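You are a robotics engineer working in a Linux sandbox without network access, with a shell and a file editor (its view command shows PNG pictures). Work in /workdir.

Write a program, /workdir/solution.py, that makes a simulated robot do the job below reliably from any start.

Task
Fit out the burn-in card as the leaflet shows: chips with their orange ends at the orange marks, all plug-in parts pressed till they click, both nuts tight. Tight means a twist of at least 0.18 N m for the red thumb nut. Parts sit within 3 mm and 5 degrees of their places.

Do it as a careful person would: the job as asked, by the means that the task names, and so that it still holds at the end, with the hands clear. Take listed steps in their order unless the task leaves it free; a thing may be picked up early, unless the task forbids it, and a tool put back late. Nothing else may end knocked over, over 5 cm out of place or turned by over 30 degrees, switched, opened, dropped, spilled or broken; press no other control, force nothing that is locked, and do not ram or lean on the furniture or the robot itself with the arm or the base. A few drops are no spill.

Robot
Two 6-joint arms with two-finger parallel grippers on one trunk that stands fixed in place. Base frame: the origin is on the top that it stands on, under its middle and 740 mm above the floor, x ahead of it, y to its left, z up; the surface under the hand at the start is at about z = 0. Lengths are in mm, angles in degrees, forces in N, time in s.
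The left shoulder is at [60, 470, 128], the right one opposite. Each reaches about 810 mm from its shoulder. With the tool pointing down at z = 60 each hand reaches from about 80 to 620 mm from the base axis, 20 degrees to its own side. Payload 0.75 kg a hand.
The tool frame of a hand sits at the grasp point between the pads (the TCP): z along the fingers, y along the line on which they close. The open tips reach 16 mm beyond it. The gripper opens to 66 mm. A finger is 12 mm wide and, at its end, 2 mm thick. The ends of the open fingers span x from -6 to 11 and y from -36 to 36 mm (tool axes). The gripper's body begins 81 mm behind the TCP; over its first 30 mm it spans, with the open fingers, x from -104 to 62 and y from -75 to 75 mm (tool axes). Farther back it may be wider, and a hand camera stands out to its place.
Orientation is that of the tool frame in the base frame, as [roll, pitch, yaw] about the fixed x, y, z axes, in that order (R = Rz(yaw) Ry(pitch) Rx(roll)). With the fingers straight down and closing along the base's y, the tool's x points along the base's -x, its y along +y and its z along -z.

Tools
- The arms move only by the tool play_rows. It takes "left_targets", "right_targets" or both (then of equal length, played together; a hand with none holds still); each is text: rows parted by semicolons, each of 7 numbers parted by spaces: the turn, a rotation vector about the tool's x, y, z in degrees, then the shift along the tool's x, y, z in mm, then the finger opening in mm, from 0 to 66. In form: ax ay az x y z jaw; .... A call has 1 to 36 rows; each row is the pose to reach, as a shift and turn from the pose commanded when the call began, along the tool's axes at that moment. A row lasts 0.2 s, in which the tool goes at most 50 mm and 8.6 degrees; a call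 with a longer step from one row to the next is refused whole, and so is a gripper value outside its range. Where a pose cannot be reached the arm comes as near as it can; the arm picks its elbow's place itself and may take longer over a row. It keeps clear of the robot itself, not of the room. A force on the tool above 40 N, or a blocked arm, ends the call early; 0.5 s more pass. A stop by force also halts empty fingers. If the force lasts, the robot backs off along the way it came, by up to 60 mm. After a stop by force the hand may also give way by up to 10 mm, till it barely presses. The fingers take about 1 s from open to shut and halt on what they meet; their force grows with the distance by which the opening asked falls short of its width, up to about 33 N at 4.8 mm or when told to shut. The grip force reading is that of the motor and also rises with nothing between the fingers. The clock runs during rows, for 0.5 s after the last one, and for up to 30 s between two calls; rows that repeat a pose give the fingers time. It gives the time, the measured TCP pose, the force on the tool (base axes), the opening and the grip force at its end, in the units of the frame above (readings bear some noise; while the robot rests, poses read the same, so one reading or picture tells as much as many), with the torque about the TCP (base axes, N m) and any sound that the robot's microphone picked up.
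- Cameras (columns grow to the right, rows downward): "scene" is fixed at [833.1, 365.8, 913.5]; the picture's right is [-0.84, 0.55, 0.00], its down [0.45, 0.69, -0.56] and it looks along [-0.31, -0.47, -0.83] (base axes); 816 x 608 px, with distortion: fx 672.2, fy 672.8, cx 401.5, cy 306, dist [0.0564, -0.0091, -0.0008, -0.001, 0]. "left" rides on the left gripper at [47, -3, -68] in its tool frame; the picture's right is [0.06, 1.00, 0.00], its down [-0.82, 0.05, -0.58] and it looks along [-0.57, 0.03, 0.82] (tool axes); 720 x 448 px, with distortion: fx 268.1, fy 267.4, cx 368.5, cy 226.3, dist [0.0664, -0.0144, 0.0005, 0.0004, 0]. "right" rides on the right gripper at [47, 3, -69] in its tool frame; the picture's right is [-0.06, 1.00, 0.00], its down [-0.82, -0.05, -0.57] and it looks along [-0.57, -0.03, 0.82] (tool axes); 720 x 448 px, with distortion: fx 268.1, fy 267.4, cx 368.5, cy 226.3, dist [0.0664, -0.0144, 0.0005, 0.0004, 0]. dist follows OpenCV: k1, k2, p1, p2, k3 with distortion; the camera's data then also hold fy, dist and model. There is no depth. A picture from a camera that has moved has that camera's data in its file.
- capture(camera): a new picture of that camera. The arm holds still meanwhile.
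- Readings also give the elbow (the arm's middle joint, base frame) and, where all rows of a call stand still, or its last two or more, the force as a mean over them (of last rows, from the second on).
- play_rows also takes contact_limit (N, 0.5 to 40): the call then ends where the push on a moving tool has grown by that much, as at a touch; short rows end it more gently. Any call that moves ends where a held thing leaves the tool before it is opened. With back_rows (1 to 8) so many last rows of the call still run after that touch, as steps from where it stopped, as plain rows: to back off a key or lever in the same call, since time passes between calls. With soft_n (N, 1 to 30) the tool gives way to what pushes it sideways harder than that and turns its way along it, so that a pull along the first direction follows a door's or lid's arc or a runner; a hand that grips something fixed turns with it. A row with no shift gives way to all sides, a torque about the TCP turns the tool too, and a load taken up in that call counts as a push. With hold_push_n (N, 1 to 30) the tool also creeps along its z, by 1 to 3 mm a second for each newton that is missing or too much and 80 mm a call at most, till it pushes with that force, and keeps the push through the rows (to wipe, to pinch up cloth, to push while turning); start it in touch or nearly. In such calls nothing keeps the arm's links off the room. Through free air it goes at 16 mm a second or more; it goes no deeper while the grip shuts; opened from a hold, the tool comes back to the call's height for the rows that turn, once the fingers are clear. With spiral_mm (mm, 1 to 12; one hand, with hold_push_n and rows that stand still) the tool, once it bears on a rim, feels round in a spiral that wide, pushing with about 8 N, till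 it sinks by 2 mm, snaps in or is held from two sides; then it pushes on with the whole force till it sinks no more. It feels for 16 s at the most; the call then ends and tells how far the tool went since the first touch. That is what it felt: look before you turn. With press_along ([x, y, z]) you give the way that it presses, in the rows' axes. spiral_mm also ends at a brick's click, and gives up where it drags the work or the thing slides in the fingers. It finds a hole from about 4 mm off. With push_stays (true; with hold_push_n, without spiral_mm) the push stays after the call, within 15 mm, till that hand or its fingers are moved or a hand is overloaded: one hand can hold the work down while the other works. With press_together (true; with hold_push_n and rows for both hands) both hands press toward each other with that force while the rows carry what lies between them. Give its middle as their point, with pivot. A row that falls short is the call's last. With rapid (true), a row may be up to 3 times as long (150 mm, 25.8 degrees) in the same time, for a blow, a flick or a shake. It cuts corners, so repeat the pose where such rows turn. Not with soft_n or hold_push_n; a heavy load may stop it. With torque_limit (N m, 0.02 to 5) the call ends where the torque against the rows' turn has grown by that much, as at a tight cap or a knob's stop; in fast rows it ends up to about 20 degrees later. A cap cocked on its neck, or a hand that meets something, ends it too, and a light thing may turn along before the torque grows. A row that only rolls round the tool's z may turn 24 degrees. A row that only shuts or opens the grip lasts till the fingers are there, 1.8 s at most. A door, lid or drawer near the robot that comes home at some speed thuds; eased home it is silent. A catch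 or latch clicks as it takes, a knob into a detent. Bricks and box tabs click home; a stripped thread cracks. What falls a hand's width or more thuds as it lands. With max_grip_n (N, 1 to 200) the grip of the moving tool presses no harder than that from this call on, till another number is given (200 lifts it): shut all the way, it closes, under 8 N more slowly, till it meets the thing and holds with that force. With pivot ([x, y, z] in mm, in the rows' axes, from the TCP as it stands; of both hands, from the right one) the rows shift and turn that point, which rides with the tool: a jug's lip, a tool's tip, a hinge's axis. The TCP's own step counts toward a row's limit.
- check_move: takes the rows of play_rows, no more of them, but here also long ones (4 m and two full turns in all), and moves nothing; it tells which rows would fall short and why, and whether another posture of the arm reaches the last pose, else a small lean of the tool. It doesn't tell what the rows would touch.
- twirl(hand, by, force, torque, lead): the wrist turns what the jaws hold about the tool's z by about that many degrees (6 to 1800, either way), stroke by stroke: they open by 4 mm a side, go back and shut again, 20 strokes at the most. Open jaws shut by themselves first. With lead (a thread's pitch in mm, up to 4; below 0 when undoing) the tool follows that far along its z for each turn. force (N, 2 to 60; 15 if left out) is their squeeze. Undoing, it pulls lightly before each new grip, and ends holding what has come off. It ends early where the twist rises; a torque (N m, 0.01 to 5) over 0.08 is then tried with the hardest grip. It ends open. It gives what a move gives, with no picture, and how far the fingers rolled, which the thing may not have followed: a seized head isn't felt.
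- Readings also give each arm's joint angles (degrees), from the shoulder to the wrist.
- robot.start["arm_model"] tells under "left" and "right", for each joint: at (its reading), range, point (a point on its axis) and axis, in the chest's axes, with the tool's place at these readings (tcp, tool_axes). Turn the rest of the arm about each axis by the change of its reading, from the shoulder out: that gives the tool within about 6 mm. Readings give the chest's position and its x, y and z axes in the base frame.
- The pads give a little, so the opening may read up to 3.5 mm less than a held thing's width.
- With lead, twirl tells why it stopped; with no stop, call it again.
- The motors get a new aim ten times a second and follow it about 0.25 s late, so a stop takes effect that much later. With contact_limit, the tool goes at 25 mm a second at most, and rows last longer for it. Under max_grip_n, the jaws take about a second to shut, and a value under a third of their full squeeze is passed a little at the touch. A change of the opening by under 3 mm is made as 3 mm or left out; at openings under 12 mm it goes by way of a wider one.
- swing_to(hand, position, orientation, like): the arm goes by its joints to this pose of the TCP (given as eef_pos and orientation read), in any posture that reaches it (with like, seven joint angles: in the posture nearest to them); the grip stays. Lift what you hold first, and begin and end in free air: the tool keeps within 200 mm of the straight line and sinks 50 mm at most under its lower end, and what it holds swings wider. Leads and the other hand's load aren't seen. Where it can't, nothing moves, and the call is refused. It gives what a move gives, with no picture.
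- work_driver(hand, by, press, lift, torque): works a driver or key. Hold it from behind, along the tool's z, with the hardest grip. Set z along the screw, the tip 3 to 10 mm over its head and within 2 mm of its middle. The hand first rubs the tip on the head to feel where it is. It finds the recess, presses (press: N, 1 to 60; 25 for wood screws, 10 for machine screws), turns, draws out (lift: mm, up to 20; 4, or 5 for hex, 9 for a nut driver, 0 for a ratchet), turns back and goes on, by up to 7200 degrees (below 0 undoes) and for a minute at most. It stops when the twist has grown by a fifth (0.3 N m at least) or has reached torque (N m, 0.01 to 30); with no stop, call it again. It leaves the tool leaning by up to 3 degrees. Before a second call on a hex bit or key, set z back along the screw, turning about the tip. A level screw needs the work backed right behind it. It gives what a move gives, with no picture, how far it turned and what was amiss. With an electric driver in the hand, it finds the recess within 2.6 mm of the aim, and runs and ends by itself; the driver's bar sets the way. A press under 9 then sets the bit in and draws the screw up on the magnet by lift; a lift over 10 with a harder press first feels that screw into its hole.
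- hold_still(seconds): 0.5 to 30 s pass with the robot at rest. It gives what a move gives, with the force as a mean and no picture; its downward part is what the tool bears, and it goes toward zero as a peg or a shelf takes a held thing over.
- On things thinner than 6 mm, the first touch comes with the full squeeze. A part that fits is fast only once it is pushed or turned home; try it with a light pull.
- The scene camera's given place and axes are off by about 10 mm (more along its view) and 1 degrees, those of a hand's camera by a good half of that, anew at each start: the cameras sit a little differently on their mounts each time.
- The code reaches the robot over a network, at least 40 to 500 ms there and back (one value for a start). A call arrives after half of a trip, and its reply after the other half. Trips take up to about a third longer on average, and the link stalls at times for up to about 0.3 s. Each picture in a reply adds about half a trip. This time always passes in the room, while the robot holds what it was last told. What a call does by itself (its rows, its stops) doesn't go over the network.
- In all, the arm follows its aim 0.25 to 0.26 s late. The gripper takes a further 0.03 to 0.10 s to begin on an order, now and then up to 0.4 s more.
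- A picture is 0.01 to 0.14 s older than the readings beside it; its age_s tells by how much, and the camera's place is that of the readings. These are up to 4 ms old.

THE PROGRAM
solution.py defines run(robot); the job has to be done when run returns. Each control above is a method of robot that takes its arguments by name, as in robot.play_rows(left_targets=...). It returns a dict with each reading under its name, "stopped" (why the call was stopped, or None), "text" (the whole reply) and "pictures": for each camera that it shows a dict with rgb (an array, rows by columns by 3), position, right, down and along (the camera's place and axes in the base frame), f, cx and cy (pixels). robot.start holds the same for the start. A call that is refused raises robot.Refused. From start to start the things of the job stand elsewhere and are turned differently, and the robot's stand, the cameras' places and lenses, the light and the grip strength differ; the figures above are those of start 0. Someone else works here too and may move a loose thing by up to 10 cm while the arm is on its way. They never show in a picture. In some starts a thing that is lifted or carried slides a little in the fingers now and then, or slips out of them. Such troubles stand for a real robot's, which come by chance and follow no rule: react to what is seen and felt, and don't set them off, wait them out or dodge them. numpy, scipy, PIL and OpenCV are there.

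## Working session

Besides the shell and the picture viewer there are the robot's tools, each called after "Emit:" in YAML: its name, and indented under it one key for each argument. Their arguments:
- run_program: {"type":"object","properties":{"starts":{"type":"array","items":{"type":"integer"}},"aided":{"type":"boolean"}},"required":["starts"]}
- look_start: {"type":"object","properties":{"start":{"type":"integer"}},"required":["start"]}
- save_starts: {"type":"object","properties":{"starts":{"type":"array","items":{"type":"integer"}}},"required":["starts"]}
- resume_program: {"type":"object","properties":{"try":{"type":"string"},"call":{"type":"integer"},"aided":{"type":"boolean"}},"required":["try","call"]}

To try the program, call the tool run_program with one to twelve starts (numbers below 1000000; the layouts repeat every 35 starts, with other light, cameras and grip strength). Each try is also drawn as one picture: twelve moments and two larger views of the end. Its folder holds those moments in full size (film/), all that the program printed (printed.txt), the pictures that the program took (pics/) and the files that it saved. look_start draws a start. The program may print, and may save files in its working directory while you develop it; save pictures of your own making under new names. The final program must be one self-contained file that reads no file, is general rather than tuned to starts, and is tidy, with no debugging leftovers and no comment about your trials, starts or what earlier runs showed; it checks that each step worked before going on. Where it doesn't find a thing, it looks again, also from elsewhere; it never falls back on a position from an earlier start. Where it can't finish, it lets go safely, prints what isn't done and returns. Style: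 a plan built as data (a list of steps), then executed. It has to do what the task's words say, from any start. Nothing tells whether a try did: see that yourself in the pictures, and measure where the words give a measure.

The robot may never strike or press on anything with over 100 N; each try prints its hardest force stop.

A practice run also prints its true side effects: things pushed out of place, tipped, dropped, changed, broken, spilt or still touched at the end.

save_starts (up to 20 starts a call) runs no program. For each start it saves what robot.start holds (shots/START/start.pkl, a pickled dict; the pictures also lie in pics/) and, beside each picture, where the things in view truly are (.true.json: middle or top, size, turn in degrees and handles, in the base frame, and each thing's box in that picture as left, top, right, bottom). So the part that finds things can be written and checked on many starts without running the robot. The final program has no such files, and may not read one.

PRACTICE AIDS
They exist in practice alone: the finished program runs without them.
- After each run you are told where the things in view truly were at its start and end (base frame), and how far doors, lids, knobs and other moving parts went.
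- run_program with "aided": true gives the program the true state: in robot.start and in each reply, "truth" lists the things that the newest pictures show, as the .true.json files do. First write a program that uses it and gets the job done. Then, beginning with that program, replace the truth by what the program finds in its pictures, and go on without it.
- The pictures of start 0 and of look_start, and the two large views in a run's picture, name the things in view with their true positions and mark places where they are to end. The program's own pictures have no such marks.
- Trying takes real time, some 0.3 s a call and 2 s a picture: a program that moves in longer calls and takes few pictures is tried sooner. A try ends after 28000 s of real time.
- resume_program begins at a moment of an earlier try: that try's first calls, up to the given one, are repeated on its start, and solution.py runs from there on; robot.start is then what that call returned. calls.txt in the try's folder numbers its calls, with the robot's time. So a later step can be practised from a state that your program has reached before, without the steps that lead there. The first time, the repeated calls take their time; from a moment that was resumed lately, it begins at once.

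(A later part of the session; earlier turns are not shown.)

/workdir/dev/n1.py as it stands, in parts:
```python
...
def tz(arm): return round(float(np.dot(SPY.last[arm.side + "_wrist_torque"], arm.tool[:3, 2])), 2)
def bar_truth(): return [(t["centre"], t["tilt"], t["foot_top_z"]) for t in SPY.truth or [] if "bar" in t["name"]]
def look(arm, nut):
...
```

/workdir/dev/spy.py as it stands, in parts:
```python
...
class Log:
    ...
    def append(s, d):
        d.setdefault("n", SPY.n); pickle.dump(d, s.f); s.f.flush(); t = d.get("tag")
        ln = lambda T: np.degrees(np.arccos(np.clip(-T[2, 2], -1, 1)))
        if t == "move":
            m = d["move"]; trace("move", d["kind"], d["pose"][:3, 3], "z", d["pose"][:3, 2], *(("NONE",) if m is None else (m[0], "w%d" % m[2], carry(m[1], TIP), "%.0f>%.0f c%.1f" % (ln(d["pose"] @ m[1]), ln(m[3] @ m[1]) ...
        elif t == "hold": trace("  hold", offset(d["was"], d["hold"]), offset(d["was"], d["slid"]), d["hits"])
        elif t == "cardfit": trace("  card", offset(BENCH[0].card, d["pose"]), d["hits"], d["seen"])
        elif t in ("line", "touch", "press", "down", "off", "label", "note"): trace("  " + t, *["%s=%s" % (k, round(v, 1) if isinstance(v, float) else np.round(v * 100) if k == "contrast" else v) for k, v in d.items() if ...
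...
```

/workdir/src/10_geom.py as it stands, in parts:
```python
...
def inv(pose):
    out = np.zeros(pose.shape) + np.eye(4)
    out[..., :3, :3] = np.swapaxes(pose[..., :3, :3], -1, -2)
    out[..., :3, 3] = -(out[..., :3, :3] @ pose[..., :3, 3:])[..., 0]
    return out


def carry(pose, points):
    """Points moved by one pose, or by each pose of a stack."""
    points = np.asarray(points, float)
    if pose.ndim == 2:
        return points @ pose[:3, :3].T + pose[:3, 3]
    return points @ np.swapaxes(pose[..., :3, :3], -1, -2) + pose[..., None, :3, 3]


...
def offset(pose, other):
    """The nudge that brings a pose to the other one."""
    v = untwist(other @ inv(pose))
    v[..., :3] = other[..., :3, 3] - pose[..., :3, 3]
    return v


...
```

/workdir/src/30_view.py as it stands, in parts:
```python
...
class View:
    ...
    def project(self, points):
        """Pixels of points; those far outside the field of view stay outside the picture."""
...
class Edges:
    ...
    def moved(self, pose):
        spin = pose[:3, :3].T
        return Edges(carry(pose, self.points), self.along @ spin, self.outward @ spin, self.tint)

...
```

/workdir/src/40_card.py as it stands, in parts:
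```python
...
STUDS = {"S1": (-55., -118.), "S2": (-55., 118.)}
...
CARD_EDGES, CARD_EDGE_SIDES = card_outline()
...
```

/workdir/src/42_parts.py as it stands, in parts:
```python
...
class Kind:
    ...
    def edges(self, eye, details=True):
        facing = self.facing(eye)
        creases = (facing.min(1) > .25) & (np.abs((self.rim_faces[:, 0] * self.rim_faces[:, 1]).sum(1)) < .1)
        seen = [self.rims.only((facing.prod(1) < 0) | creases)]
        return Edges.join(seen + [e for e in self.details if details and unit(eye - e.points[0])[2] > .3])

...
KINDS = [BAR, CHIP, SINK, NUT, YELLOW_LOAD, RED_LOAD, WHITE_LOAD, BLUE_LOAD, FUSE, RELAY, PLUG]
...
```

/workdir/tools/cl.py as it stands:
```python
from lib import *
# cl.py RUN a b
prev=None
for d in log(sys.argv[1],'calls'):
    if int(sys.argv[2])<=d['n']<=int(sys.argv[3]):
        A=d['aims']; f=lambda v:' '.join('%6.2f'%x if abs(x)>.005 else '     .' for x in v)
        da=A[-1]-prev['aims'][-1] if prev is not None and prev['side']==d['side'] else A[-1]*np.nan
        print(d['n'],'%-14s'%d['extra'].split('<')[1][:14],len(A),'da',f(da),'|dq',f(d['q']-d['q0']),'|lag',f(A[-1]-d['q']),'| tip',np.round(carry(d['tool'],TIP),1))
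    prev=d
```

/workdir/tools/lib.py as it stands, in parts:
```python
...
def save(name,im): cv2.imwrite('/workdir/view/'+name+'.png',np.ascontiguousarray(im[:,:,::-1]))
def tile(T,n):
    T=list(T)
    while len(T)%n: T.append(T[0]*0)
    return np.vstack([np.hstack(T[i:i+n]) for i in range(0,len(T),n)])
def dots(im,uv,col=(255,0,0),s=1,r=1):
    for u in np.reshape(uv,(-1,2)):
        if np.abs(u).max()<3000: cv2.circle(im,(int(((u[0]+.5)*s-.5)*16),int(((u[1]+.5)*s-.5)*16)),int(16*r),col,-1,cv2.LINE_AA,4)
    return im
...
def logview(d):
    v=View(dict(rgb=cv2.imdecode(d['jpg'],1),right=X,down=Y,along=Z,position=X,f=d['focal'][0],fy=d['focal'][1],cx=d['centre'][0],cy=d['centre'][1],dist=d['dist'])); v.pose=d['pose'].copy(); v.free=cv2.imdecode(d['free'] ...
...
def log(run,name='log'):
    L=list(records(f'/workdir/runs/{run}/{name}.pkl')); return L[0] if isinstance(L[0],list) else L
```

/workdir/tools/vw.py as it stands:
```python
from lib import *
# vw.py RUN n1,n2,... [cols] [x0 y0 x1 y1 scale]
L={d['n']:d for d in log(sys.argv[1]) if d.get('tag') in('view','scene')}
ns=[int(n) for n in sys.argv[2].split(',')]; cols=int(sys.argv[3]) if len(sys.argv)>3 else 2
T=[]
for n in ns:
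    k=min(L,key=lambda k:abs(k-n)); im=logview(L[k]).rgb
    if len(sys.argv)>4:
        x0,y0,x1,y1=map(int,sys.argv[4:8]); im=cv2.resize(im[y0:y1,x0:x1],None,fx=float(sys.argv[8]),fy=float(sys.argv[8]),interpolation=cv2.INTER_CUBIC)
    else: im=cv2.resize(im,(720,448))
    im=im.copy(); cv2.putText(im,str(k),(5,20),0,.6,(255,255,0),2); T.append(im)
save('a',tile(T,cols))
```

```bash
cd /workdir && grep -v "hold \[\|heard\|  line\|  press\|  label\|STOP\|TEXT" runs/021_start7/trace.txt | awk '$1>=590 && $1<=790' | cut -c1-140; cd tools; python3 cl.py 021_start7 690 699 | cut -c1-230;  python3 cl.py 021_start7 725 748 | cut -c1-230
```

```text
594 1144s   card [-0.2 -0.6 -1.1  0.2  0.3  0.2] 36 49
607 1168s   touch below=9.5 error=[-0.3  1.2 -9.5  0.7 -0.3 -0.2]
608 1168s   touch below=9.5 corner=9.3 error=[-0.3  1.2 -9.5  0.7 -0.3 -0.2] clicked=False
611 1174s   note what=laid left=0.1 error=[-0.2  0.7 -0.1  0.8 -0.  -0.3]
615 1180s   card [-0.7 -0.1 -1.   0.2  0.3 -0. ] 39 52
615 1180s   off error=[-0.2 -0.  -0.   0.   0.  -0.5]
615 1180s == run the nut at S1 down
618 1192s   card [-0.4 -0.4 -0.  -0.2  0.   0.1] 48 57
618 1192s   note what=stance side=right q=[  32.2   17.7   91.8    0.9   71.5 -160. ] lean=0.0
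625 1206s   note what=stroke width=29.7 error=[-1.1  0.4 -1.2]
638 1231s   note what=stroke width=28.1 error=[-0.2  0.5 -3. ]
650 1256s   note what=stroke width=27.6 error=[-1.8 -0.1 -2.3]
663 1283s   note what=stroke width=27.6 error=[ 0.4  0.4 -0.7]
672 1303s   note what=stroke width=27.8 error=[ 0.2  0.2 -1. ]
680 1321s   note what=stroke width=27.6 error=[ 2.3  0.7 -1.8]
684 1330s == run the nut at S2 down
687 1340s   card [-0.2 -0.5 -0.7  0.2  0.4 -0. ] 38 50
687 1340s   note what=stance side=left q=[ -53.6   51.8   32.6   -0.3   87.8 -160. ] lean=4.0
699 1362s MISHAP the fingers met something beside the nut
699 1362s == recover
700 1364s == run the nut at S2 down
702 1366s   card [-0.3 -0.4 -0.9  0.2  0.4  0. ] 39 48
702 1366s   note what=stance side=left q=[ -53.6   51.8   32.6   -0.3   87.8 -160. ] lean=4.0
713 1387s   note what=stroke width=26.0 error=[ -1.    3.2 -10.2]
717 1395s == tighten the nut at S2
721 1404s   card [-8.4 10.7 -0.6  0.3  0.3  2.6] 51 66
721 1404s   note what=stance side=left q=[ -53.6   51.8   32.6   -0.3   87.8 -160. ] lean=4.0
746 1443s   note what=twists twists=[0.0, 0.08, 0.02, 0.11, 0.06, 0.05, 0.1, 0.07, 0.13, 0.08, 0.11, 0.28, 0.43] error=[-3.4 -4.9 -8.2]
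750 1448s   card [ 0.1 -0.3  0.5 -0.1  0.   0. ] 98 111
750 1448s   off error=[ 0.1 -0.9  4.6 -0.1 -0.1 -0.2]
750 1448s MISHAP the nut binds before it is down
750 1448s == recover
751 1451s == tighten the nut at S2
753 1458s   card [-0.2 -0.3 -0.4  0.2  0.4  0.1] 34 44
753 1458s   note what=stance side=left q=[ -54.4   52.1   32.1    0.2   92.1 -160. ] lean=0.0
780 1499s   note what=twists twists=[0.0, 0.1, 0.11, 0.09, 0.1, 0.09, 0.05, 0.05, 0.05, 0.11, 0.09, 0.05, 0.1, 0.17, 0.36, 0.45] error=[ 0.7
784 1504s   card [-0.  -0.5  0.4 -0.   0.1  0.1] 34 41
784 1504s   off error=[-0.8 -0.2  3.  -0.1  0.  -0.5]
784 1504s MISHAP the nut binds before it is down
784 1504s == recover
784 1504s == tighten the nut at S2
787 1514s   card [-0.7  0.4 -2.3  0.1  0.5  0.1] 34 46
787 1514s   note what=stance side=left q=[ -54.4   52.1   32.1    0.2   92.1 -160. ] lean=0.0
690 approach       2 da  -0.51      .  -0.25   0.20   0.01   0.45 |dq  -0.15   0.51  -0.81   0.18   0.21   0.05 |lag  -0.20  -0.43  -1.44   0.04   0.41   0.16 | tip [397.2  -7.3 104.9]
691 step           2 da      .   0.21      .      .      .      . |dq      .      .  -0.02  -0.03  -0.04      . |lag  -0.20  -0.22  -1.42   0.08   0.45   0.17 | tip [397.2  -7.5 105. ]
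692 step           2 da      .   0.17      .      .      .      . |dq   0.01   0.17   0.03   0.02  -0.43      . |lag  -0.22  -0.22  -1.45   0.05   0.88   0.16 | tip [398.2  -8.6 103.3]
693 step           2 da      .   0.13      .      .      .      . |dq  -0.01   0.50  -0.92  -0.01   1.03   0.21 |lag  -0.20  -0.59  -0.53   0.07  -0.15  -0.05 | tip [397.3  -7.6 102.9]
694 step           2 da      .   0.13      .      .      .      . |dq      .   0.31  -0.32      .  -0.01      . |lag  -0.20  -0.76  -0.21   0.07  -0.13  -0.05 | tip [397.8  -8.3 101.5]
695 step           2 da      .      .      .   0.27      .      . |dq  -0.01   0.11   0.13   0.02  -0.13   0.09 |lag  -0.19  -0.87  -0.34   0.31      .  -0.14 | tip [397.8  -8.4  99.7]
696 step           2 da      .      .      .   0.18      .      . |dq  -0.04  -0.10   1.09   0.33  -0.62  -0.02 |lag  -0.15  -0.77  -1.43   0.17   0.62  -0.12 | tip [397.9  -7.2  94.8]
697 step           3 da      .   0.80      .      .      .      . |dq      .   0.18   0.13   0.16  -0.18   0.01 |lag  -0.15  -0.16  -1.56      .   0.80  -0.13 | tip [398.5  -6.9  92.2]
698 step           3 da      .   0.06      .      .      .      . |dq  -0.06  -0.01   0.09   0.19   0.07  -0.15 |lag  -0.09  -0.09  -1.65  -0.18   0.73   0.02 | tip [398.2  -6.5  91.8]
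699 step           3 da      .  -0.03      .      .      .      . |dq  -0.03   0.06  -0.10  -0.01   0.04   0.07 |lag  -0.06  -0.18  -1.55  -0.18   0.69  -0.04 | tip [398.   -6.8  91.7]
725 step           2 da      .   0.21      .      .      .      . |dq  -0.01  -0.02   0.13      .  -0.38  -0.03 |lag  -0.13  -0.18  -0.75  -0.05   0.30   0.14 | tip [386.   -1.1 103.7]
726 step           2 da      .   0.14      .      .      .      . |dq   0.01   0.06   0.13   0.06  -0.32  -0.01 |lag  -0.13  -0.10  -0.88  -0.11   0.62   0.15 | tip [386.7  -1.6 102.5]
727 step           2 da      .      .      .      .   0.39      . |dq  -0.04   0.24   0.14  -0.03   0.44   0.11 |lag  -0.09  -0.34  -1.02  -0.08   0.56   0.04 | tip [384.9  -0.1  99.1]
728 step           2 da      .      .      .      .   0.03      . |dq   0.03   0.03  -0.02  -0.09   0.02   0.04 |lag  -0.12  -0.37  -1.00   0.01   0.57      . | tip [384.8  -0.1  98.9]
729 step           2 da      .      .      .   0.18   0.11      . |dq  -0.02   0.01   0.03   0.23      .  -0.05 |lag  -0.10  -0.38  -1.03  -0.03   0.68   0.04 | tip [385.3   0.3  98.6]
730 step           2 da      .      .      .      .   0.08      . |dq   0.02  -0.09   0.15      .  -0.02   0.01 |lag  -0.11  -0.29  -1.17  -0.03   0.78   0.03 | tip [385.2   0.7  98.7]
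731 step           3 da      .   0.80      .      .      .      . |dq   0.01   0.77  -0.27  -0.18   0.49   0.08 |lag  -0.12  -0.26  -0.90   0.14   0.28  -0.05 | tip [383.9   1.4  92.3]
732 step           3 da      .   0.76      .      .      .      . |dq   0.01   1.30  -0.73   0.10   0.58  -0.05 |lag  -0.13  -0.79  -0.16   0.05  -0.29      . | tip [384.    1.9  83.2]
733 step           3 da      .   1.01      .      .      .      . |dq   0.01   0.51   0.63   0.04  -0.71   0.02 |lag  -0.14  -0.29  -0.79   0.01   0.41  -0.02 | tip [384.1   2.1  74.9]
734 tighten        1 da      .      .      .      .      .      . |dq  -0.02   0.24  -0.27   0.06   0.44  -0.21 |lag  -0.12  -0.53  -0.52  -0.05  -0.02   0.19 | tip [383.6   2.8  73.8]
735 tighten        1 da      .      .      .      .      .  20.00 |dq   0.02   0.10  -0.11   0.03  -0.02  19.65 |lag  -0.14  -0.63  -0.41  -0.08  -0.01   0.54 | tip [383.    2.6  73.4]
736 tighten        1 da      .      .      .      .      .  20.00 |dq   0.05  -0.01   0.01  -0.11  -0.15  20.37 |lag  -0.20  -0.62  -0.42   0.02   0.14   0.17 | tip [382.2   2.6  73.4]
737 tighten        1 da      .      .      .      .      .  20.00 |dq      .   0.01   0.01  -0.02  -0.11  19.50 |lag  -0.20  -0.63  -0.43   0.04   0.26   0.67 | tip [381.5   2.9  73.3]
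738 tighten        1 da      .      .      .      .      .  20.00 |dq   0.01   0.08  -0.15  -0.01   0.05  20.25 |lag  -0.21  -0.71  -0.28   0.05   0.20   0.41 | tip [381.    3.7  73.2]
739 tighten        1 da      .      .      .      .      .  20.00 |dq   0.04   0.05  -0.05  -0.12  -0.10  20.06 |lag  -0.25  -0.77  -0.23   0.18   0.31   0.35 | tip [381.    4.4  72.9]
740 tighten        1 da      .      .      .      .      .  20.00 |dq      .   0.01  -0.05  -0.11  -0.05  19.75 |lag  -0.25  -0.78  -0.17   0.28   0.36   0.60 | tip [381.   5.  73.]
741 tighten        1 da      .      .      .      .      .  20.00 |dq  -0.08   0.08  -0.06   0.14   0.01  20.15 |lag  -0.17  -0.86  -0.11   0.15   0.34   0.45 | tip [381.3   5.8  72.5]
742 tighten        1 da      .      .      .      .      .  20.00 |dq      .   0.03  -0.01  -0.15  -0.10  19.68 |lag  -0.17  -0.90  -0.09   0.30   0.44   0.77 | tip [381.9   6.   72.3]
743 tighten        1 da      .      .      .      .      .  20.00 |dq  -0.01  -0.03   0.13  -0.09  -0.04  20.26 |lag  -0.16  -0.87  -0.22   0.39   0.48   0.51 | tip [382.5   6.5  71.9]
744 tighten        1 da      .      .      .      .      .  20.00 |dq  -0.05   0.02   0.01   0.03   0.03  19.85 |lag  -0.12  -0.89  -0.23   0.36   0.45   0.65 | tip [383.3   6.5  71.6]
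745 tighten        1 da      .      .      .      .      .  20.00 |dq  -0.33  -0.05   0.17   0.10  -0.35  19.05 |lag   0.22  -0.84  -0.40   0.25   0.80   1.61 | tip [382.4   3.9  71.3]
746 tighten        1 da      .      .      .      .      .   8.00 |dq   0.01   0.17  -0.32  -0.36   0.25   7.15 |lag   0.21  -1.00  -0.09   0.61   0.56   2.46 | tip [381.8   2.8  71.4]
747 tighten        1 da      .      .      .      .      .  -2.46 |dq      .   0.19  -0.35      .   0.32  -0.70 |lag   0.21  -1.20   0.27   0.61   0.24   0.70 | tip [381.8   2.9  71.3]
748 unhand         1 da      .      .      .      .      .      . |dq   0.08   0.07   0.28   0.62   0.10   0.49 |lag   0.14  -1.26  -0.01  -0.01   0.14   0.21 | tip [383.4   5.9  69.1]
```

```bash
cd /workdir/tools; python3 cl.py 021_start2 905 925 | cut -c1-230; python3 cl.py 021_start2 942 956 | cut -c1-230; for s in 0 5 7; do awk '/== clamp bar/,/== thumb nut/' ../runs/021_start$s/trace.txt | grep "move\|corner\|laid\|line" | cut -c1-130; done; python3 vw.py 021_start2 686,706,733,915 2
```

```text
905 step           2 da      .  -2.69      .      .      .      . |dq   0.02  -0.48  -0.07   0.11   0.37   0.04 |lag  -0.08  -2.46  -0.99  -0.07  -0.18  -0.15 | tip [395.2  28.6 103.4]
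906 step           2 da      .   2.43      .      .      .      . |dq  -0.01   0.67  -0.37  -0.09   0.13  -0.02 |lag  -0.07  -0.70  -0.63   0.02  -0.31  -0.13 | tip [395.1  28.   98.8]
907 step           2 da      .  -2.31      .      .      .      . |dq  -0.01  -0.45  -0.20   0.11   0.09   0.02 |lag  -0.06  -2.55  -0.42  -0.10  -0.40  -0.14 | tip [395.7  27.7 104.3]
908 step           2 da      .   2.08      .      .      .      . |dq      .  -0.07   0.66  -0.14  -0.61  -0.03 |lag  -0.06  -0.41  -1.08   0.05   0.21  -0.11 | tip [395.3  27.3 101.5]
910 step           2 da      .      .      .   0.28      .   0.57 |dq      .   0.03   0.01   0.15  -0.01   0.41 |lag  -0.05  -0.43  -1.09   0.18   0.22   0.05 | tip [395.7  27.7 101.2]
911 step           3 da      .   0.71      .      .      .      . |dq   0.06   0.37   0.54  -0.05  -0.27   0.03 |lag  -0.11  -0.09  -1.63   0.23   0.49   0.01 | tip [395.4  28.8  94.8]
912 step           3 da      .   0.42      .      .      .      . |dq  -0.04   0.59  -0.17   0.19   0.04   0.06 |lag  -0.08  -0.25  -1.46   0.03   0.45  -0.05 | tip [395.8  28.9  90. ]
913 step           3 da      .   0.09      .      .      .      . |dq  -0.01   0.16  -0.04  -0.03   0.03  -0.02 |lag  -0.06  -0.32  -1.42   0.06   0.42  -0.03 | tip [395.5  28.8  88.7]
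914 step           3 da      .   0.02      .      .      .      . |dq   0.02   0.16  -0.20  -0.02   0.16   0.02 |lag  -0.08  -0.46  -1.23   0.08   0.27  -0.05 | tip [395.6  28.8  88.2]
916 step           2 da      .      .      .  -0.64  -1.35      . |dq   0.05   0.32  -0.59  -0.31  -0.02   0.04 |lag  -0.13  -0.78  -0.63  -0.25  -1.07  -0.09 | tip [396.2  26.8  88.2]
917 step           2 da      .      .      .  -0.16   0.26      . |dq   0.05  -0.04   0.09  -0.13  -0.06   0.04 |lag  -0.19  -0.74  -0.72  -0.28  -0.75  -0.13 | tip [396.2  26.9  88.1]
918 step           2 da      .      .      .  -0.16  -0.33      . |dq  -0.02   0.11  -0.20   0.05   0.14  -0.01 |lag  -0.17  -0.85  -0.52  -0.49  -1.22  -0.12 | tip [396.3  26.8  88.1]
919 step           2 da      .      .      .  -0.09      .      . |dq   0.14  -0.13   1.08  -0.28  -0.98      . |lag  -0.31  -0.72  -1.61  -0.30  -0.24  -0.12 | tip [396.4  27.1  83.8]
920 step           2 da      .      .      .  -0.30  -0.79      . |dq   0.03   0.10  -0.19  -0.08   0.13   0.03 |lag  -0.35  -0.82  -1.42  -0.51  -1.15  -0.15 | tip [396.5  27.   83.8]
921 step           3 da      .   1.15      .      .      .      . |dq   0.14   0.16   0.12  -0.37  -0.13   0.22 |lag  -0.49   0.18  -1.54  -0.14  -1.03  -0.37 | tip [396.4  27.1  81.6]
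922 step           3 da      .   0.06      .      .      .      . |dq      .   0.24  -0.05   0.03   0.01  -0.01 |lag  -0.49  -0.01  -1.49  -0.17  -1.04  -0.36 | tip [396.5  27.2  79.5]
923 step           3 da      .   0.28      .      .      .      . |dq  -0.01  -0.01   0.05      .  -0.03  -0.01 |lag  -0.48   0.28  -1.55  -0.17  -1.01  -0.36 | tip [396.4  27.2  79.3]
924 step           3 da      .  -0.02      .      .      .      . |dq      .      .   0.01      .  -0.01      . |lag  -0.48   0.26  -1.56  -0.17  -0.99  -0.36 | tip [396.4  27.2  79.2]
925 entries        2 da      .  -1.48      .   1.35   2.21      . |dq  -0.32   0.13  -0.50   0.65   0.65  -0.48 |lag  -0.16  -1.35  -1.06   0.53   0.57   0.12 | tip [395.5  27.4  80.5]
942 step           3 da      .   0.79      .      .      .      . |dq   0.22   0.54  -0.04   0.09   0.67   0.12 |lag  -0.31  -0.49  -0.91   0.06  -0.18  -0.50 | tip [394.8  27.4  92.1]
943 step           3 da      .   0.52      .      .      .      . |dq  -0.04   0.62  -0.07   0.13  -0.06  -0.03 |lag  -0.28  -0.59  -0.84  -0.07  -0.12  -0.47 | tip [395.   27.4  86.5]
945 step           2 da      .      .      .   0.44  -0.79      . |dq  -0.05  -0.06   0.15   0.29  -0.51   0.03 |lag  -0.22  -0.52  -0.99   0.08  -0.40  -0.49 | tip [396.2  26.7  86.3]
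946 step           2 da      .      .      .      .  -0.21      . |dq  -0.01   0.08      .   0.06      .  -0.11 |lag  -0.22  -0.61  -0.99   0.02  -0.61  -0.38 | tip [396.3  26.8  85.5]
947 step           2 da      .      .      .      .  -0.14      . |dq      .   0.01   0.04      .  -0.04      . |lag  -0.22  -0.62  -1.02   0.02  -0.71  -0.38 | tip [396.3  26.8  85.2]
948 step           2 da      .      .      .      .  -0.16      . |dq  -0.01   0.03  -0.03      .      .  -0.01 |lag  -0.21  -0.65  -0.99   0.02  -0.87  -0.38 | tip [396.3  26.7  85.1]
949 step           2 da      .      .      .      .   0.01      . |dq   0.01  -0.02   0.03      .  -0.01   0.01 |lag  -0.22  -0.63  -1.03   0.02  -0.84  -0.38 | tip [396.3  26.8  85.1]
950 step           3 da      .   0.68      .      .      .      . |dq   0.01   0.52   0.10   0.01  -0.30   0.12 |lag  -0.23  -0.47  -1.13   0.01  -0.55  -0.51 | tip [396.6  26.7  79.6]
951 step           3 da      .   0.51      .      .      .      . |dq   0.02   0.27   0.24  -0.11  -0.29   0.05 |lag  -0.25  -0.23  -1.37   0.12  -0.26  -0.56 | tip [396.3  26.7  75.7]
952 step           3 da      .   0.42      .      .      .      . |dq  -0.05   0.14  -0.25   0.12   0.26  -0.07 |lag  -0.20   0.05  -1.12  -0.01  -0.52  -0.49 | tip [396.3  26.8  75.7]
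953 step           3 da      .   0.12      .      .      .      . |dq      .   0.01   0.05      .  -0.05      . |lag  -0.20   0.17  -1.17  -0.01  -0.46  -0.49 | tip [396.3  26.8  75.4]
954 step           3 da      .  -0.19      .      .      .      . |dq      .   0.01   0.02      .  -0.03      . |lag  -0.20  -0.04  -1.19  -0.01  -0.44  -0.49 | tip [396.3  26.8  75.2]
955 step           3 da      .      .      .      .      .      . |dq  -0.02      .   0.03   0.08  -0.09  -0.02 |lag  -0.19  -0.04  -1.22  -0.08  -0.35  -0.47 | tip [396.5  26.7  75. ]
956 entries        2 da      .  -1.53      .  -0.44   1.29      . |dq   0.04   0.08  -0.26  -0.43   0.58  -0.12 |lag  -0.23  -1.66  -0.96  -0.10   0.36  -0.35 | tip [394.9  26.9  75.6]
390 700s move clamp bar [376.8 146.4  18.4] z [-0.  0.  1.] left w20 [15. -0.  0.] 15>15 c2.9 [329. -61.   5.]
418 752s move clamp bar [329.5 -60.    6. ] z [-0.  0.  1.] right w20 [ 0. -0. -2.] 1>0 c0.5 final
455 816s   line hop=(0, 0) error=[ 0.2  0.5  3.2  0.4  0.1 -0. ]
459 821s   touch below=10.6 corner=7.2 error=[ -0.3   1.5 -10.6  -0.5   1.1   0. ] clicked=False
469 839s   note what=laid left=5.3 error=[ 0.8  1.6 -0.2 -2.2  2.5  0.1]
358 695s move clamp bar [378.6 174.8  18.2] z [-0.  0.  1.] left w20 [ 0. -0.  0.] 16>15 c2.4 [342. -65.   5.]
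388 755s move clamp bar [342.4 -61.4   5.5] z [-0.  0.  1.] right w20 [ 0. -0. -2.] 1>0 c0.5 final
412 803s   line hop=(0, 0) error=[ 0.2  0.5  2.1 -0.  -0.2  0.1]
417 810s   touch below=9.4 corner=7.8 error=[-0.8  1.2 -9.4 -0.9  1.   0.1] clicked=False
426 828s   note what=laid left=3.3 error=[ 0.4  0.8 -0.8 -1.6  2.1 -0.1]
427 830s move clamp bar [353.2 186.5  18.5] z [-0.  0.  1.] left w20 [ 0.  0. -3.] 1>0 c2.0 [306.   0.   5.]
456 887s move clamp bar [307.    0.9   5.8] z [ 0. -0.  1.] right w20 [ 0. -0. -2.] 0>0 c0.5 final
485 943s   line hop=(0, 0) error=[ 1.1  0.8  0.6  0.7 -0.1  0. ]
488 946s   touch below=11.4 corner=10.1 error=[ -0.1   0.9 -11.4  -0.3   0.6   0.1] clicked=False
498 966s   note what=laid left=2.4 error=[ 0.4  0.9 -1.  -1.4  1.8  0. ]
```

View /workdir/view/a.png

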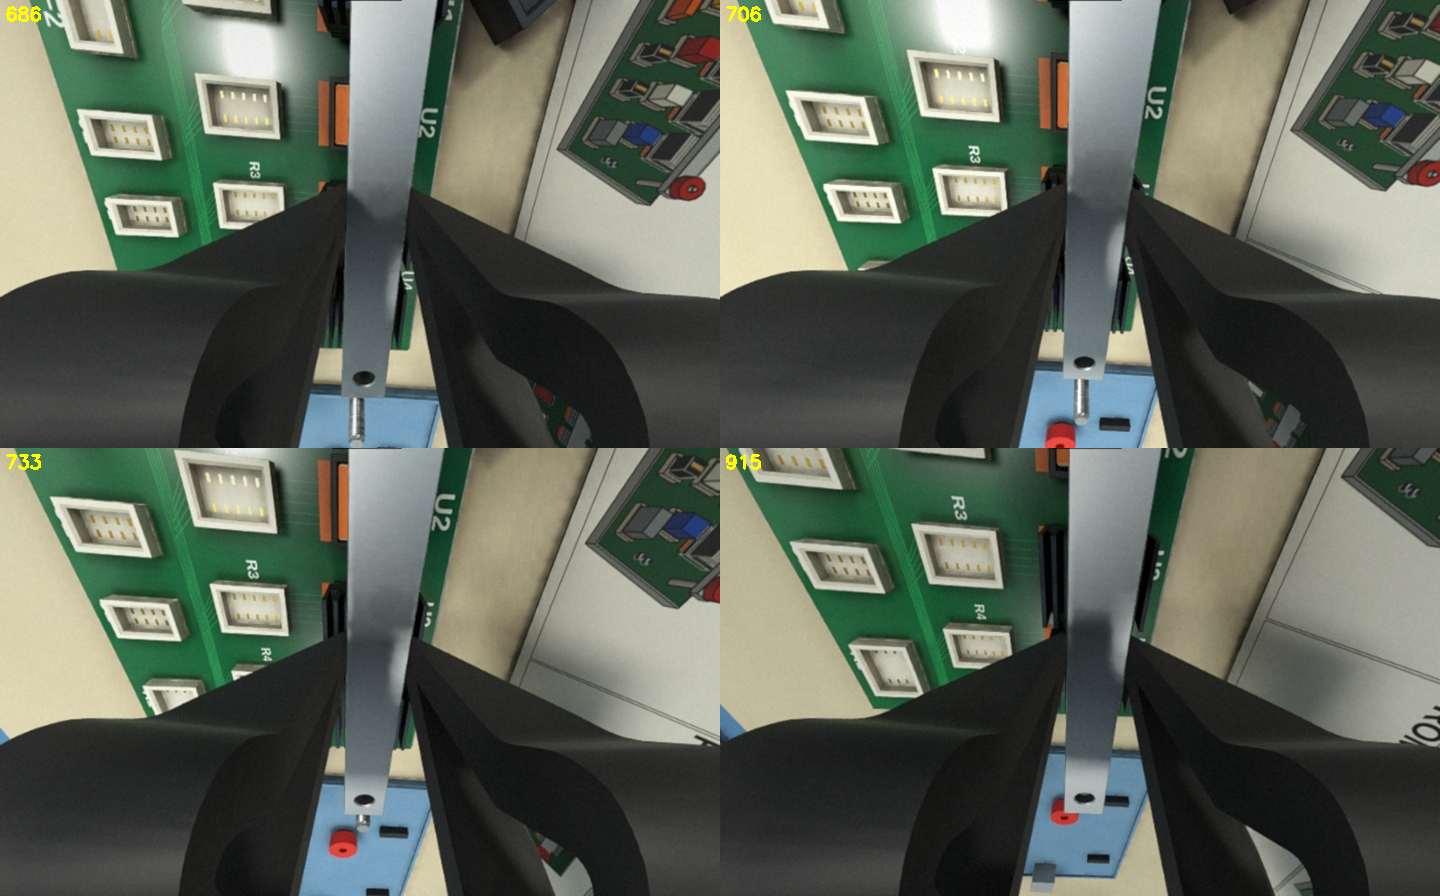

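```bash
cd /workdir/tools; cat > hv.py <<'E'
from lib import *
# hv.py RUN ns cols x0 y0 x1 y1 scale : overlay held part (green) and card+studs (red)
run=sys.argv[1]; A=log(run); K={k.name:k for k in KINDS}
L={d['n']:d for d in A if d.get('tag')=='view'}; H={d['n']:d for d in A if d.get('tag')=='hold'}; C={d['n']:d for d in A if d.get('tag')=='cardfit'}
x0,y0,x1,y1=map(int,sys.argv[4:8]); s=float(sys.argv[8]); T=[]
for n in map(int,sys.argv[2].split(',')):
    k=min(L,key=lambda k:abs(k-n)); v=logview(L[k]); im=cv2.resize(v.rgb[y0:y1,x0:x1],None,fx=s,fy=s,interpolation=cv2.INTER_CUBIC)
    c=C[max(j for j in C if j<=k)]['pose']
    dots(im,v.project(carry(c,CARD_EDGES.points))-(x0,y0),(255,0,0),s)
    for p in STUDS.values(): dots(im,v.project(carry(c,[(*p,z) for z in (23.6,40,60,80,92)]))-(x0,y0),(255,0,255),s,2)
    if k in H:
        h=H[k]; kind=K[h['kind']]
        for key,col in (('hold',(0,255,0)),('slid',(255,255,0))):
            P=h['tool']@h[key]; dots(im,v.project(kind.edges(carry(inv(P),v.eye)).moved(P).points)-(x0,y0),col,s)
        print(k,offset(h['was'],h['hold']),offset(h['was'],h['slid']),h['hits'],[(t['centre'],t['tilt'],t['foot_top_z']) for t in L[k]['truth'] if t['name'][:5]==h['kind'][:5] and t['centre'][2]>50],(h['tool']@h['hold'])[:3,3])
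    cv2.putText(im,str(k),(5,20),0,.6,(255,255,0),2); T.append(im)
save('a',tile(T,int(sys.argv[3])))
E
python3 hv.py 021_start2 668,686,706,733,769,915 6 310 200 430 448 2; awk '$1>=664 && $1<=735' ../runs/021_start2/trace.txt | cut -c1-150
```

```text
668 [ 0.41  0.19 -0.42 -0.04  0.75  0.14] [13.36  0.24  3.13 -0.11  1.44  0.09] [(39, 50), (42, 57)] [([369.0, -53.0, 117.0], 1, [111.0, 123.0])] [394.02  -5.61 116.22]
686 [-2.03  0.22 -1.37 -0.02  1.76  0.3 ] [ 4.67  0.21  0.08  0.05  4.59 -0.09] [(29, 51), (45, 59)] [([369.0, -54.0, 91.0], 4, [76.0, 106.0])] [393.94  -4.62  87.93]
706 [-0.93 -0.03 -0.65  0.04  0.44 -0.32] [ 8.63 -0.05  0.13  0.02  5.84 -0.1 ] [(27, 59), (46, 57)] [([370.0, -50.0, 90.0], 5, [73.0, 106.0])] [395.29  -6.5   86.34]
733 [-2.27  0.01 -0.85 -0.    1.52  0.25] [18.93 -0.02 -0.61 -0.1   4.77 -0.04] [(29, 57), (46, 52)] [([370.0, -41.0, 92.0], 3, [79.0, 104.0])] [395.87  -3.96  89.64]
769 [ 1.41 -0.03 -0.43  0.03  0.06  0.01] [ 1.61 -0.03 -0.48  0.04  0.02  0.02] [(45, 51), (44, 51)] [([371.0, -23.0, 97.0], 0, [92.0, 102.0])] [396.03  -8.55  96.25]
915 [ 0.7  -0.1   2.08  0.02 -0.78 -0.04] [ 0.99 -0.09  2.18  0.01 -0.91 -0.04] [(45, 51), (45, 51)] [([370.0, -19.0, 87.0], 2, [78.0, 96.0])] [395.25  -4.4   86.69]
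664 1215s   note what=pick error=[ 0.2 -0.2 -0.   0.1  0.   0.2] depth=7.8
668 1225s   hold [ 0.4  0.2 -0.4 -0.   0.7  0.1] [13.4  0.2  3.1 -0.1  1.4  0.1] [(39, 50), (42, 57)]
668 1225s   card [-0.4  0.2 -0.1  0.1  0.3  0.1] 110 119
672 1230s   hold [ 0.4  0.2 -0.7 -0.   0.4  0.2] [ 0.5  0.2 -0.6 -0.   0.4  0.2] [(40, 48), (40, 47)]
672 1230s   card [-0.4  0.1 -0.4  0.1  0.2  0. ] 95 105
681 1245s   line hop=(0, 0) error=[ 0.1 -0.2  1.1 -0.  -0.2 -0.1]
685 1252s   touch below=9.0 error=[-1.6  0.7 -9.   0.9  0.6 -0.2]
686 1252s   hold [-2.   0.2 -1.4 -0.   1.8  0.3] [ 4.7  0.2  0.1  0.1  4.6 -0.1] [(29, 51), (45, 59)]
686 1252s   touch below=9.0 corner=1.0 error=[-1.6  0.7 -9.   0.9  0.6 -0.2] clicked=False
690 1258s   hold [ 0.5 -0.   0.  -0.2  0.4 -0.1] [ 3.1 -0.   0.1 -0.1 -0.1 -0. ] [(41, 59), (43, 59)]
690 1258s   card [-0.2 -0.  -0.3  0.1  0.2  0. ] 97 107
703 1279s   line hop=(0, 0) error=[-0.1  1.   1.3  0.3 -0.1 -0.3]
705 1283s   touch below=11.0 error=[ -0.5  -0.  -11.    0.8   0.7  -0.2]
706 1283s   hold [-0.9 -0.  -0.7  0.   0.4 -0.3] [ 8.6 -0.1  0.1  0.   5.8 -0.1] [(27, 59), (46, 57)]
706 1283s   touch below=11.0 corner=-0.7 error=[ -0.5  -0.  -11.    0.8   0.7  -0.2] clicked=False
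710 1288s   hold [-2.1  0.  -0.2  0.1  0.2 -0. ] [-2.4  0.  -0.2  0.1  0.2 -0. ] [(39, 57), (43, 57)]
710 1288s   card [-0.  -0.1 -0.3  0.   0.2  0. ] 96 104
720 1303s   hold [-0.7  0.  -0.   0.1  0.2  0. ] [19.3 -0.1  1.2 -0.   1.2 -0.1] [(38, 57), (44, 51)]
720 1303s   card [-0.1  0.2 -0.3 -0.   0.2 -0.1] 93 98
727 1314s   line hop=(1, 0) error=[ 0.1  0.2  2.3  0.1 -0.2 -0. ]
732 1323s   touch below=8.0 error=[ 0.   0.9 -8.   1.   0.4 -0. ]
733 1323s   hold [-2.3  0.  -0.9 -0.   1.5  0.2] [18.9 -0.  -0.6 -0.1  4.8 -0. ] [(29, 57), (46, 52)]
733 1323s   touch below=8.0 corner=-2.0 error=[ 0.   0.9 -8.   1.   0.4 -0. ] clicked=False
```

View /workdir/view/a.png

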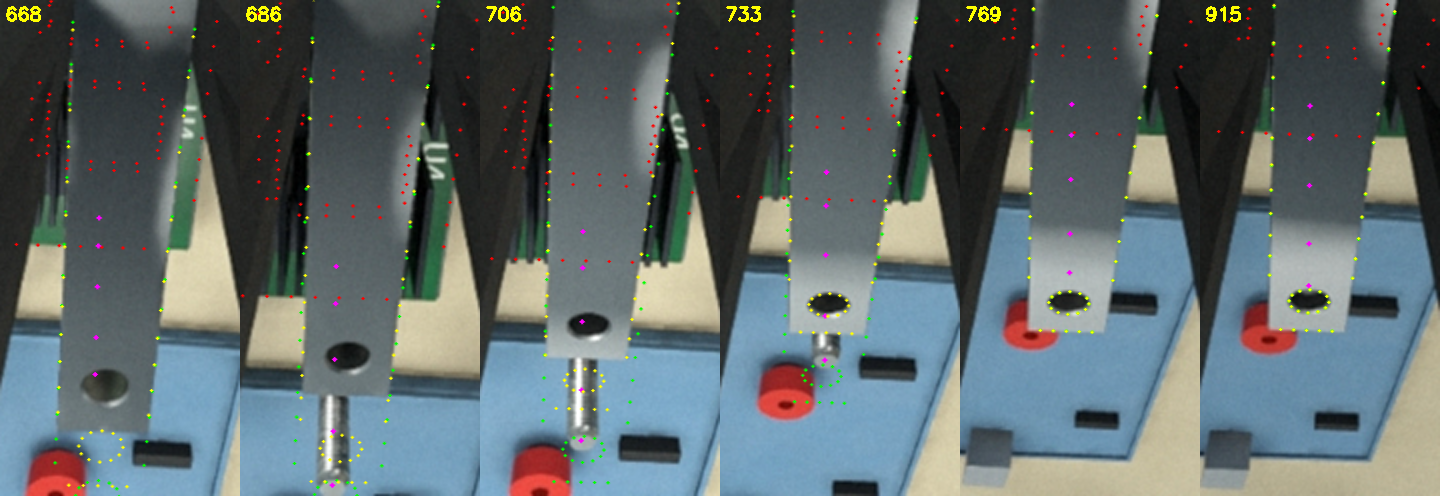

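```bash
cd /workdir/tools; cat > pv.py <<'E'
from lib import *
# pv.py RUN ns cols [half scale]: crop around kind, overlay all known parts (green=at capture, yellow=measured)
run=sys.argv[1]; A=log(run); K={k.name:k for k in KINDS}
L={d['n']:d for d in A if d.get('tag') in('view','scene')}
T=[]
for n in map(int,sys.argv[2].split(',')):
    k=min(L,key=lambda k:abs(k-n)); v=logview(L[k]); im=v.rgb.copy(); s=1
    M=[d for d in A if d['n']==k and d.get('tag') in('measure','bar')]
    o=(0,0)
    if len(sys.argv)>4:
        h,s=int(sys.argv[4]),float(sys.argv[5]); c=v.project(M[-1]['was'][:3,3]) if M else np.array([360,200]); o=np.clip(c.astype(int)-h,0,np.array(im.shape[1::-1])-2*h)
        im=cv2.resize(im[o[1]:o[1]+2*h,o[0]:o[0]+2*h],None,fx=s,fy=s,interpolation=cv2.INTER_CUBIC)
    for name,P,site in L[k]['parts']:
        if carry(inv(v.pose),P[:3,3])[2]>20: dots(im,v.project(K[name].edges(carry(inv(P),v.eye)).moved(P).points)-o,(0,255,0),s)
    for d in M:
        kind=K[d.get('kind','clamp bar')]; P=d['pose']; dots(im,v.project(kind.edges(carry(inv(P),v.eye)).moved(P).points)-o,(255,255,0),s)
        print(k,kind.name,d['was'][:3,3],offset(d['was'],P),d['hits'],round(d.get('agree',0),2))
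    if len(sys.argv)<=4: im=cv2.resize(im,(720,448))
    cv2.putText(im,str(k),(5,20),0,.6,(255,255,0),2); T.append(im)
save('a',tile(T,int(sys.argv[3])))
E
python3 pv.py 021_start2 653,655,468,555,1101,1550 2; awk '$1>=1495' ../runs/021_start2/trace.txt | grep -v "hold \[\|card \[\|heard\|  line\|  press\|STOP\|TEXT" | cut -c1-150
```

```text
655 clamp bar [357.58 268.07  20.66] [ 1.16 28.35  0.06 -0.    0.   -0.18] (63, 100) 0
468 heat sink [389.59 -29.97   9.39] [ 0.09  0.12 -0.27  0.12 -0.04  0.06] [(18, 54), (20, 53)] 0.41
555 heat sink [396.14  17.5   47.91] [-0.24  0.05 -0.5  -0.08 -0.19 -0.02] [(59, 66), (50, 66)] 0.3
1101 shorting plug [603.68 425.84  14.8 ] [-0.04  0.13 -0.55 -1.43  0.19  0.2 ] [(38, 38), (38, 38)] 0.95
1101 white load module [367.39 446.64  25.86] [-3.91  0.7   1.83 -0.11  0.07  2.18] [(3, 41), (4, 54)] 0.03
1101 thumb nut [511.34 416.52  18.18] [0. 0. 0. 0. 0. 0.] [(0, 48), (0, 48)] 0.0
1550 red load module [ 446.29 -215.34   16.83] [-0.22 -0.09 -0.14  0.07 -0.1  -0.43] [(27, 27), (27, 27)] 0.0
1501 2630s MISHAP the yellow load module does not click into R1
1501 2630s == recover
1502 2632s == yellow load module at R1
1506 2637s   label kind=yellow load module sharpness=[2.1 0.  0.6 0. ] contrast=[22.  0.  1.  0.]
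1508 2640s move yellow load module [457.7 -82.5  40.2] z [-0.1  0.   1. ] right w18 [0. 0. 0.] 9>0 c0.2 final
1522 2664s   note what=pick error=[ 0.5  0.6  0.6  0.9 -0.2 -0.3] depth=16.4
1539 2690s   touch below=1.2 error=[ 0.1 -0.2 -1.2 -0.2  0.1  0.3]
1541 2692s   touch below=2.8 corner=2.6 error=[ 0.1 -0.  -2.8 -0.3 -0.   0.4] clicked=False
1543 2696s   note what=pressed left=-0.2 clicked=True
1546 2701s == red load module at R2
1548 2703s move red load module [ 446.3 -215.3   16.8] z [ 0.5 -0.9 -0. ] right w28 [0. 3. 0.] 60>30 c2.0 final
1550 2711s MISHAP a part is not where it was
1550 2711s == recover
1553 2718s == red load module at R2
1555 2721s   label kind=red load module sharpness=[1.  0.  0.  0.7] contrast=[52.  0.  0.  1.]
1555 2721s move red load module [ 445.6 -215.2   16.8] z [ 0.5 -0.9 -0. ] right w28 [ 0. -3.  0.] 60>30 c2.0 final
1557 2726s MISHAP a part is not where it was
1557 2726s == recover
1560 2733s == red load module at R2
1562 2736s   label kind=red load module sharpness=[0.7 0.  1.  0. ] contrast=[ 0.  0. 52.  0.]
1562 2736s move red load module [ 445.4 -215.2   16.8] z [ 0.5 -0.9 -0. ] right w28 [ 0. -3.  0.] 60>30 c2.0 final
1564 2741s MISHAP a part is not where it was
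1565 2746s == end
```

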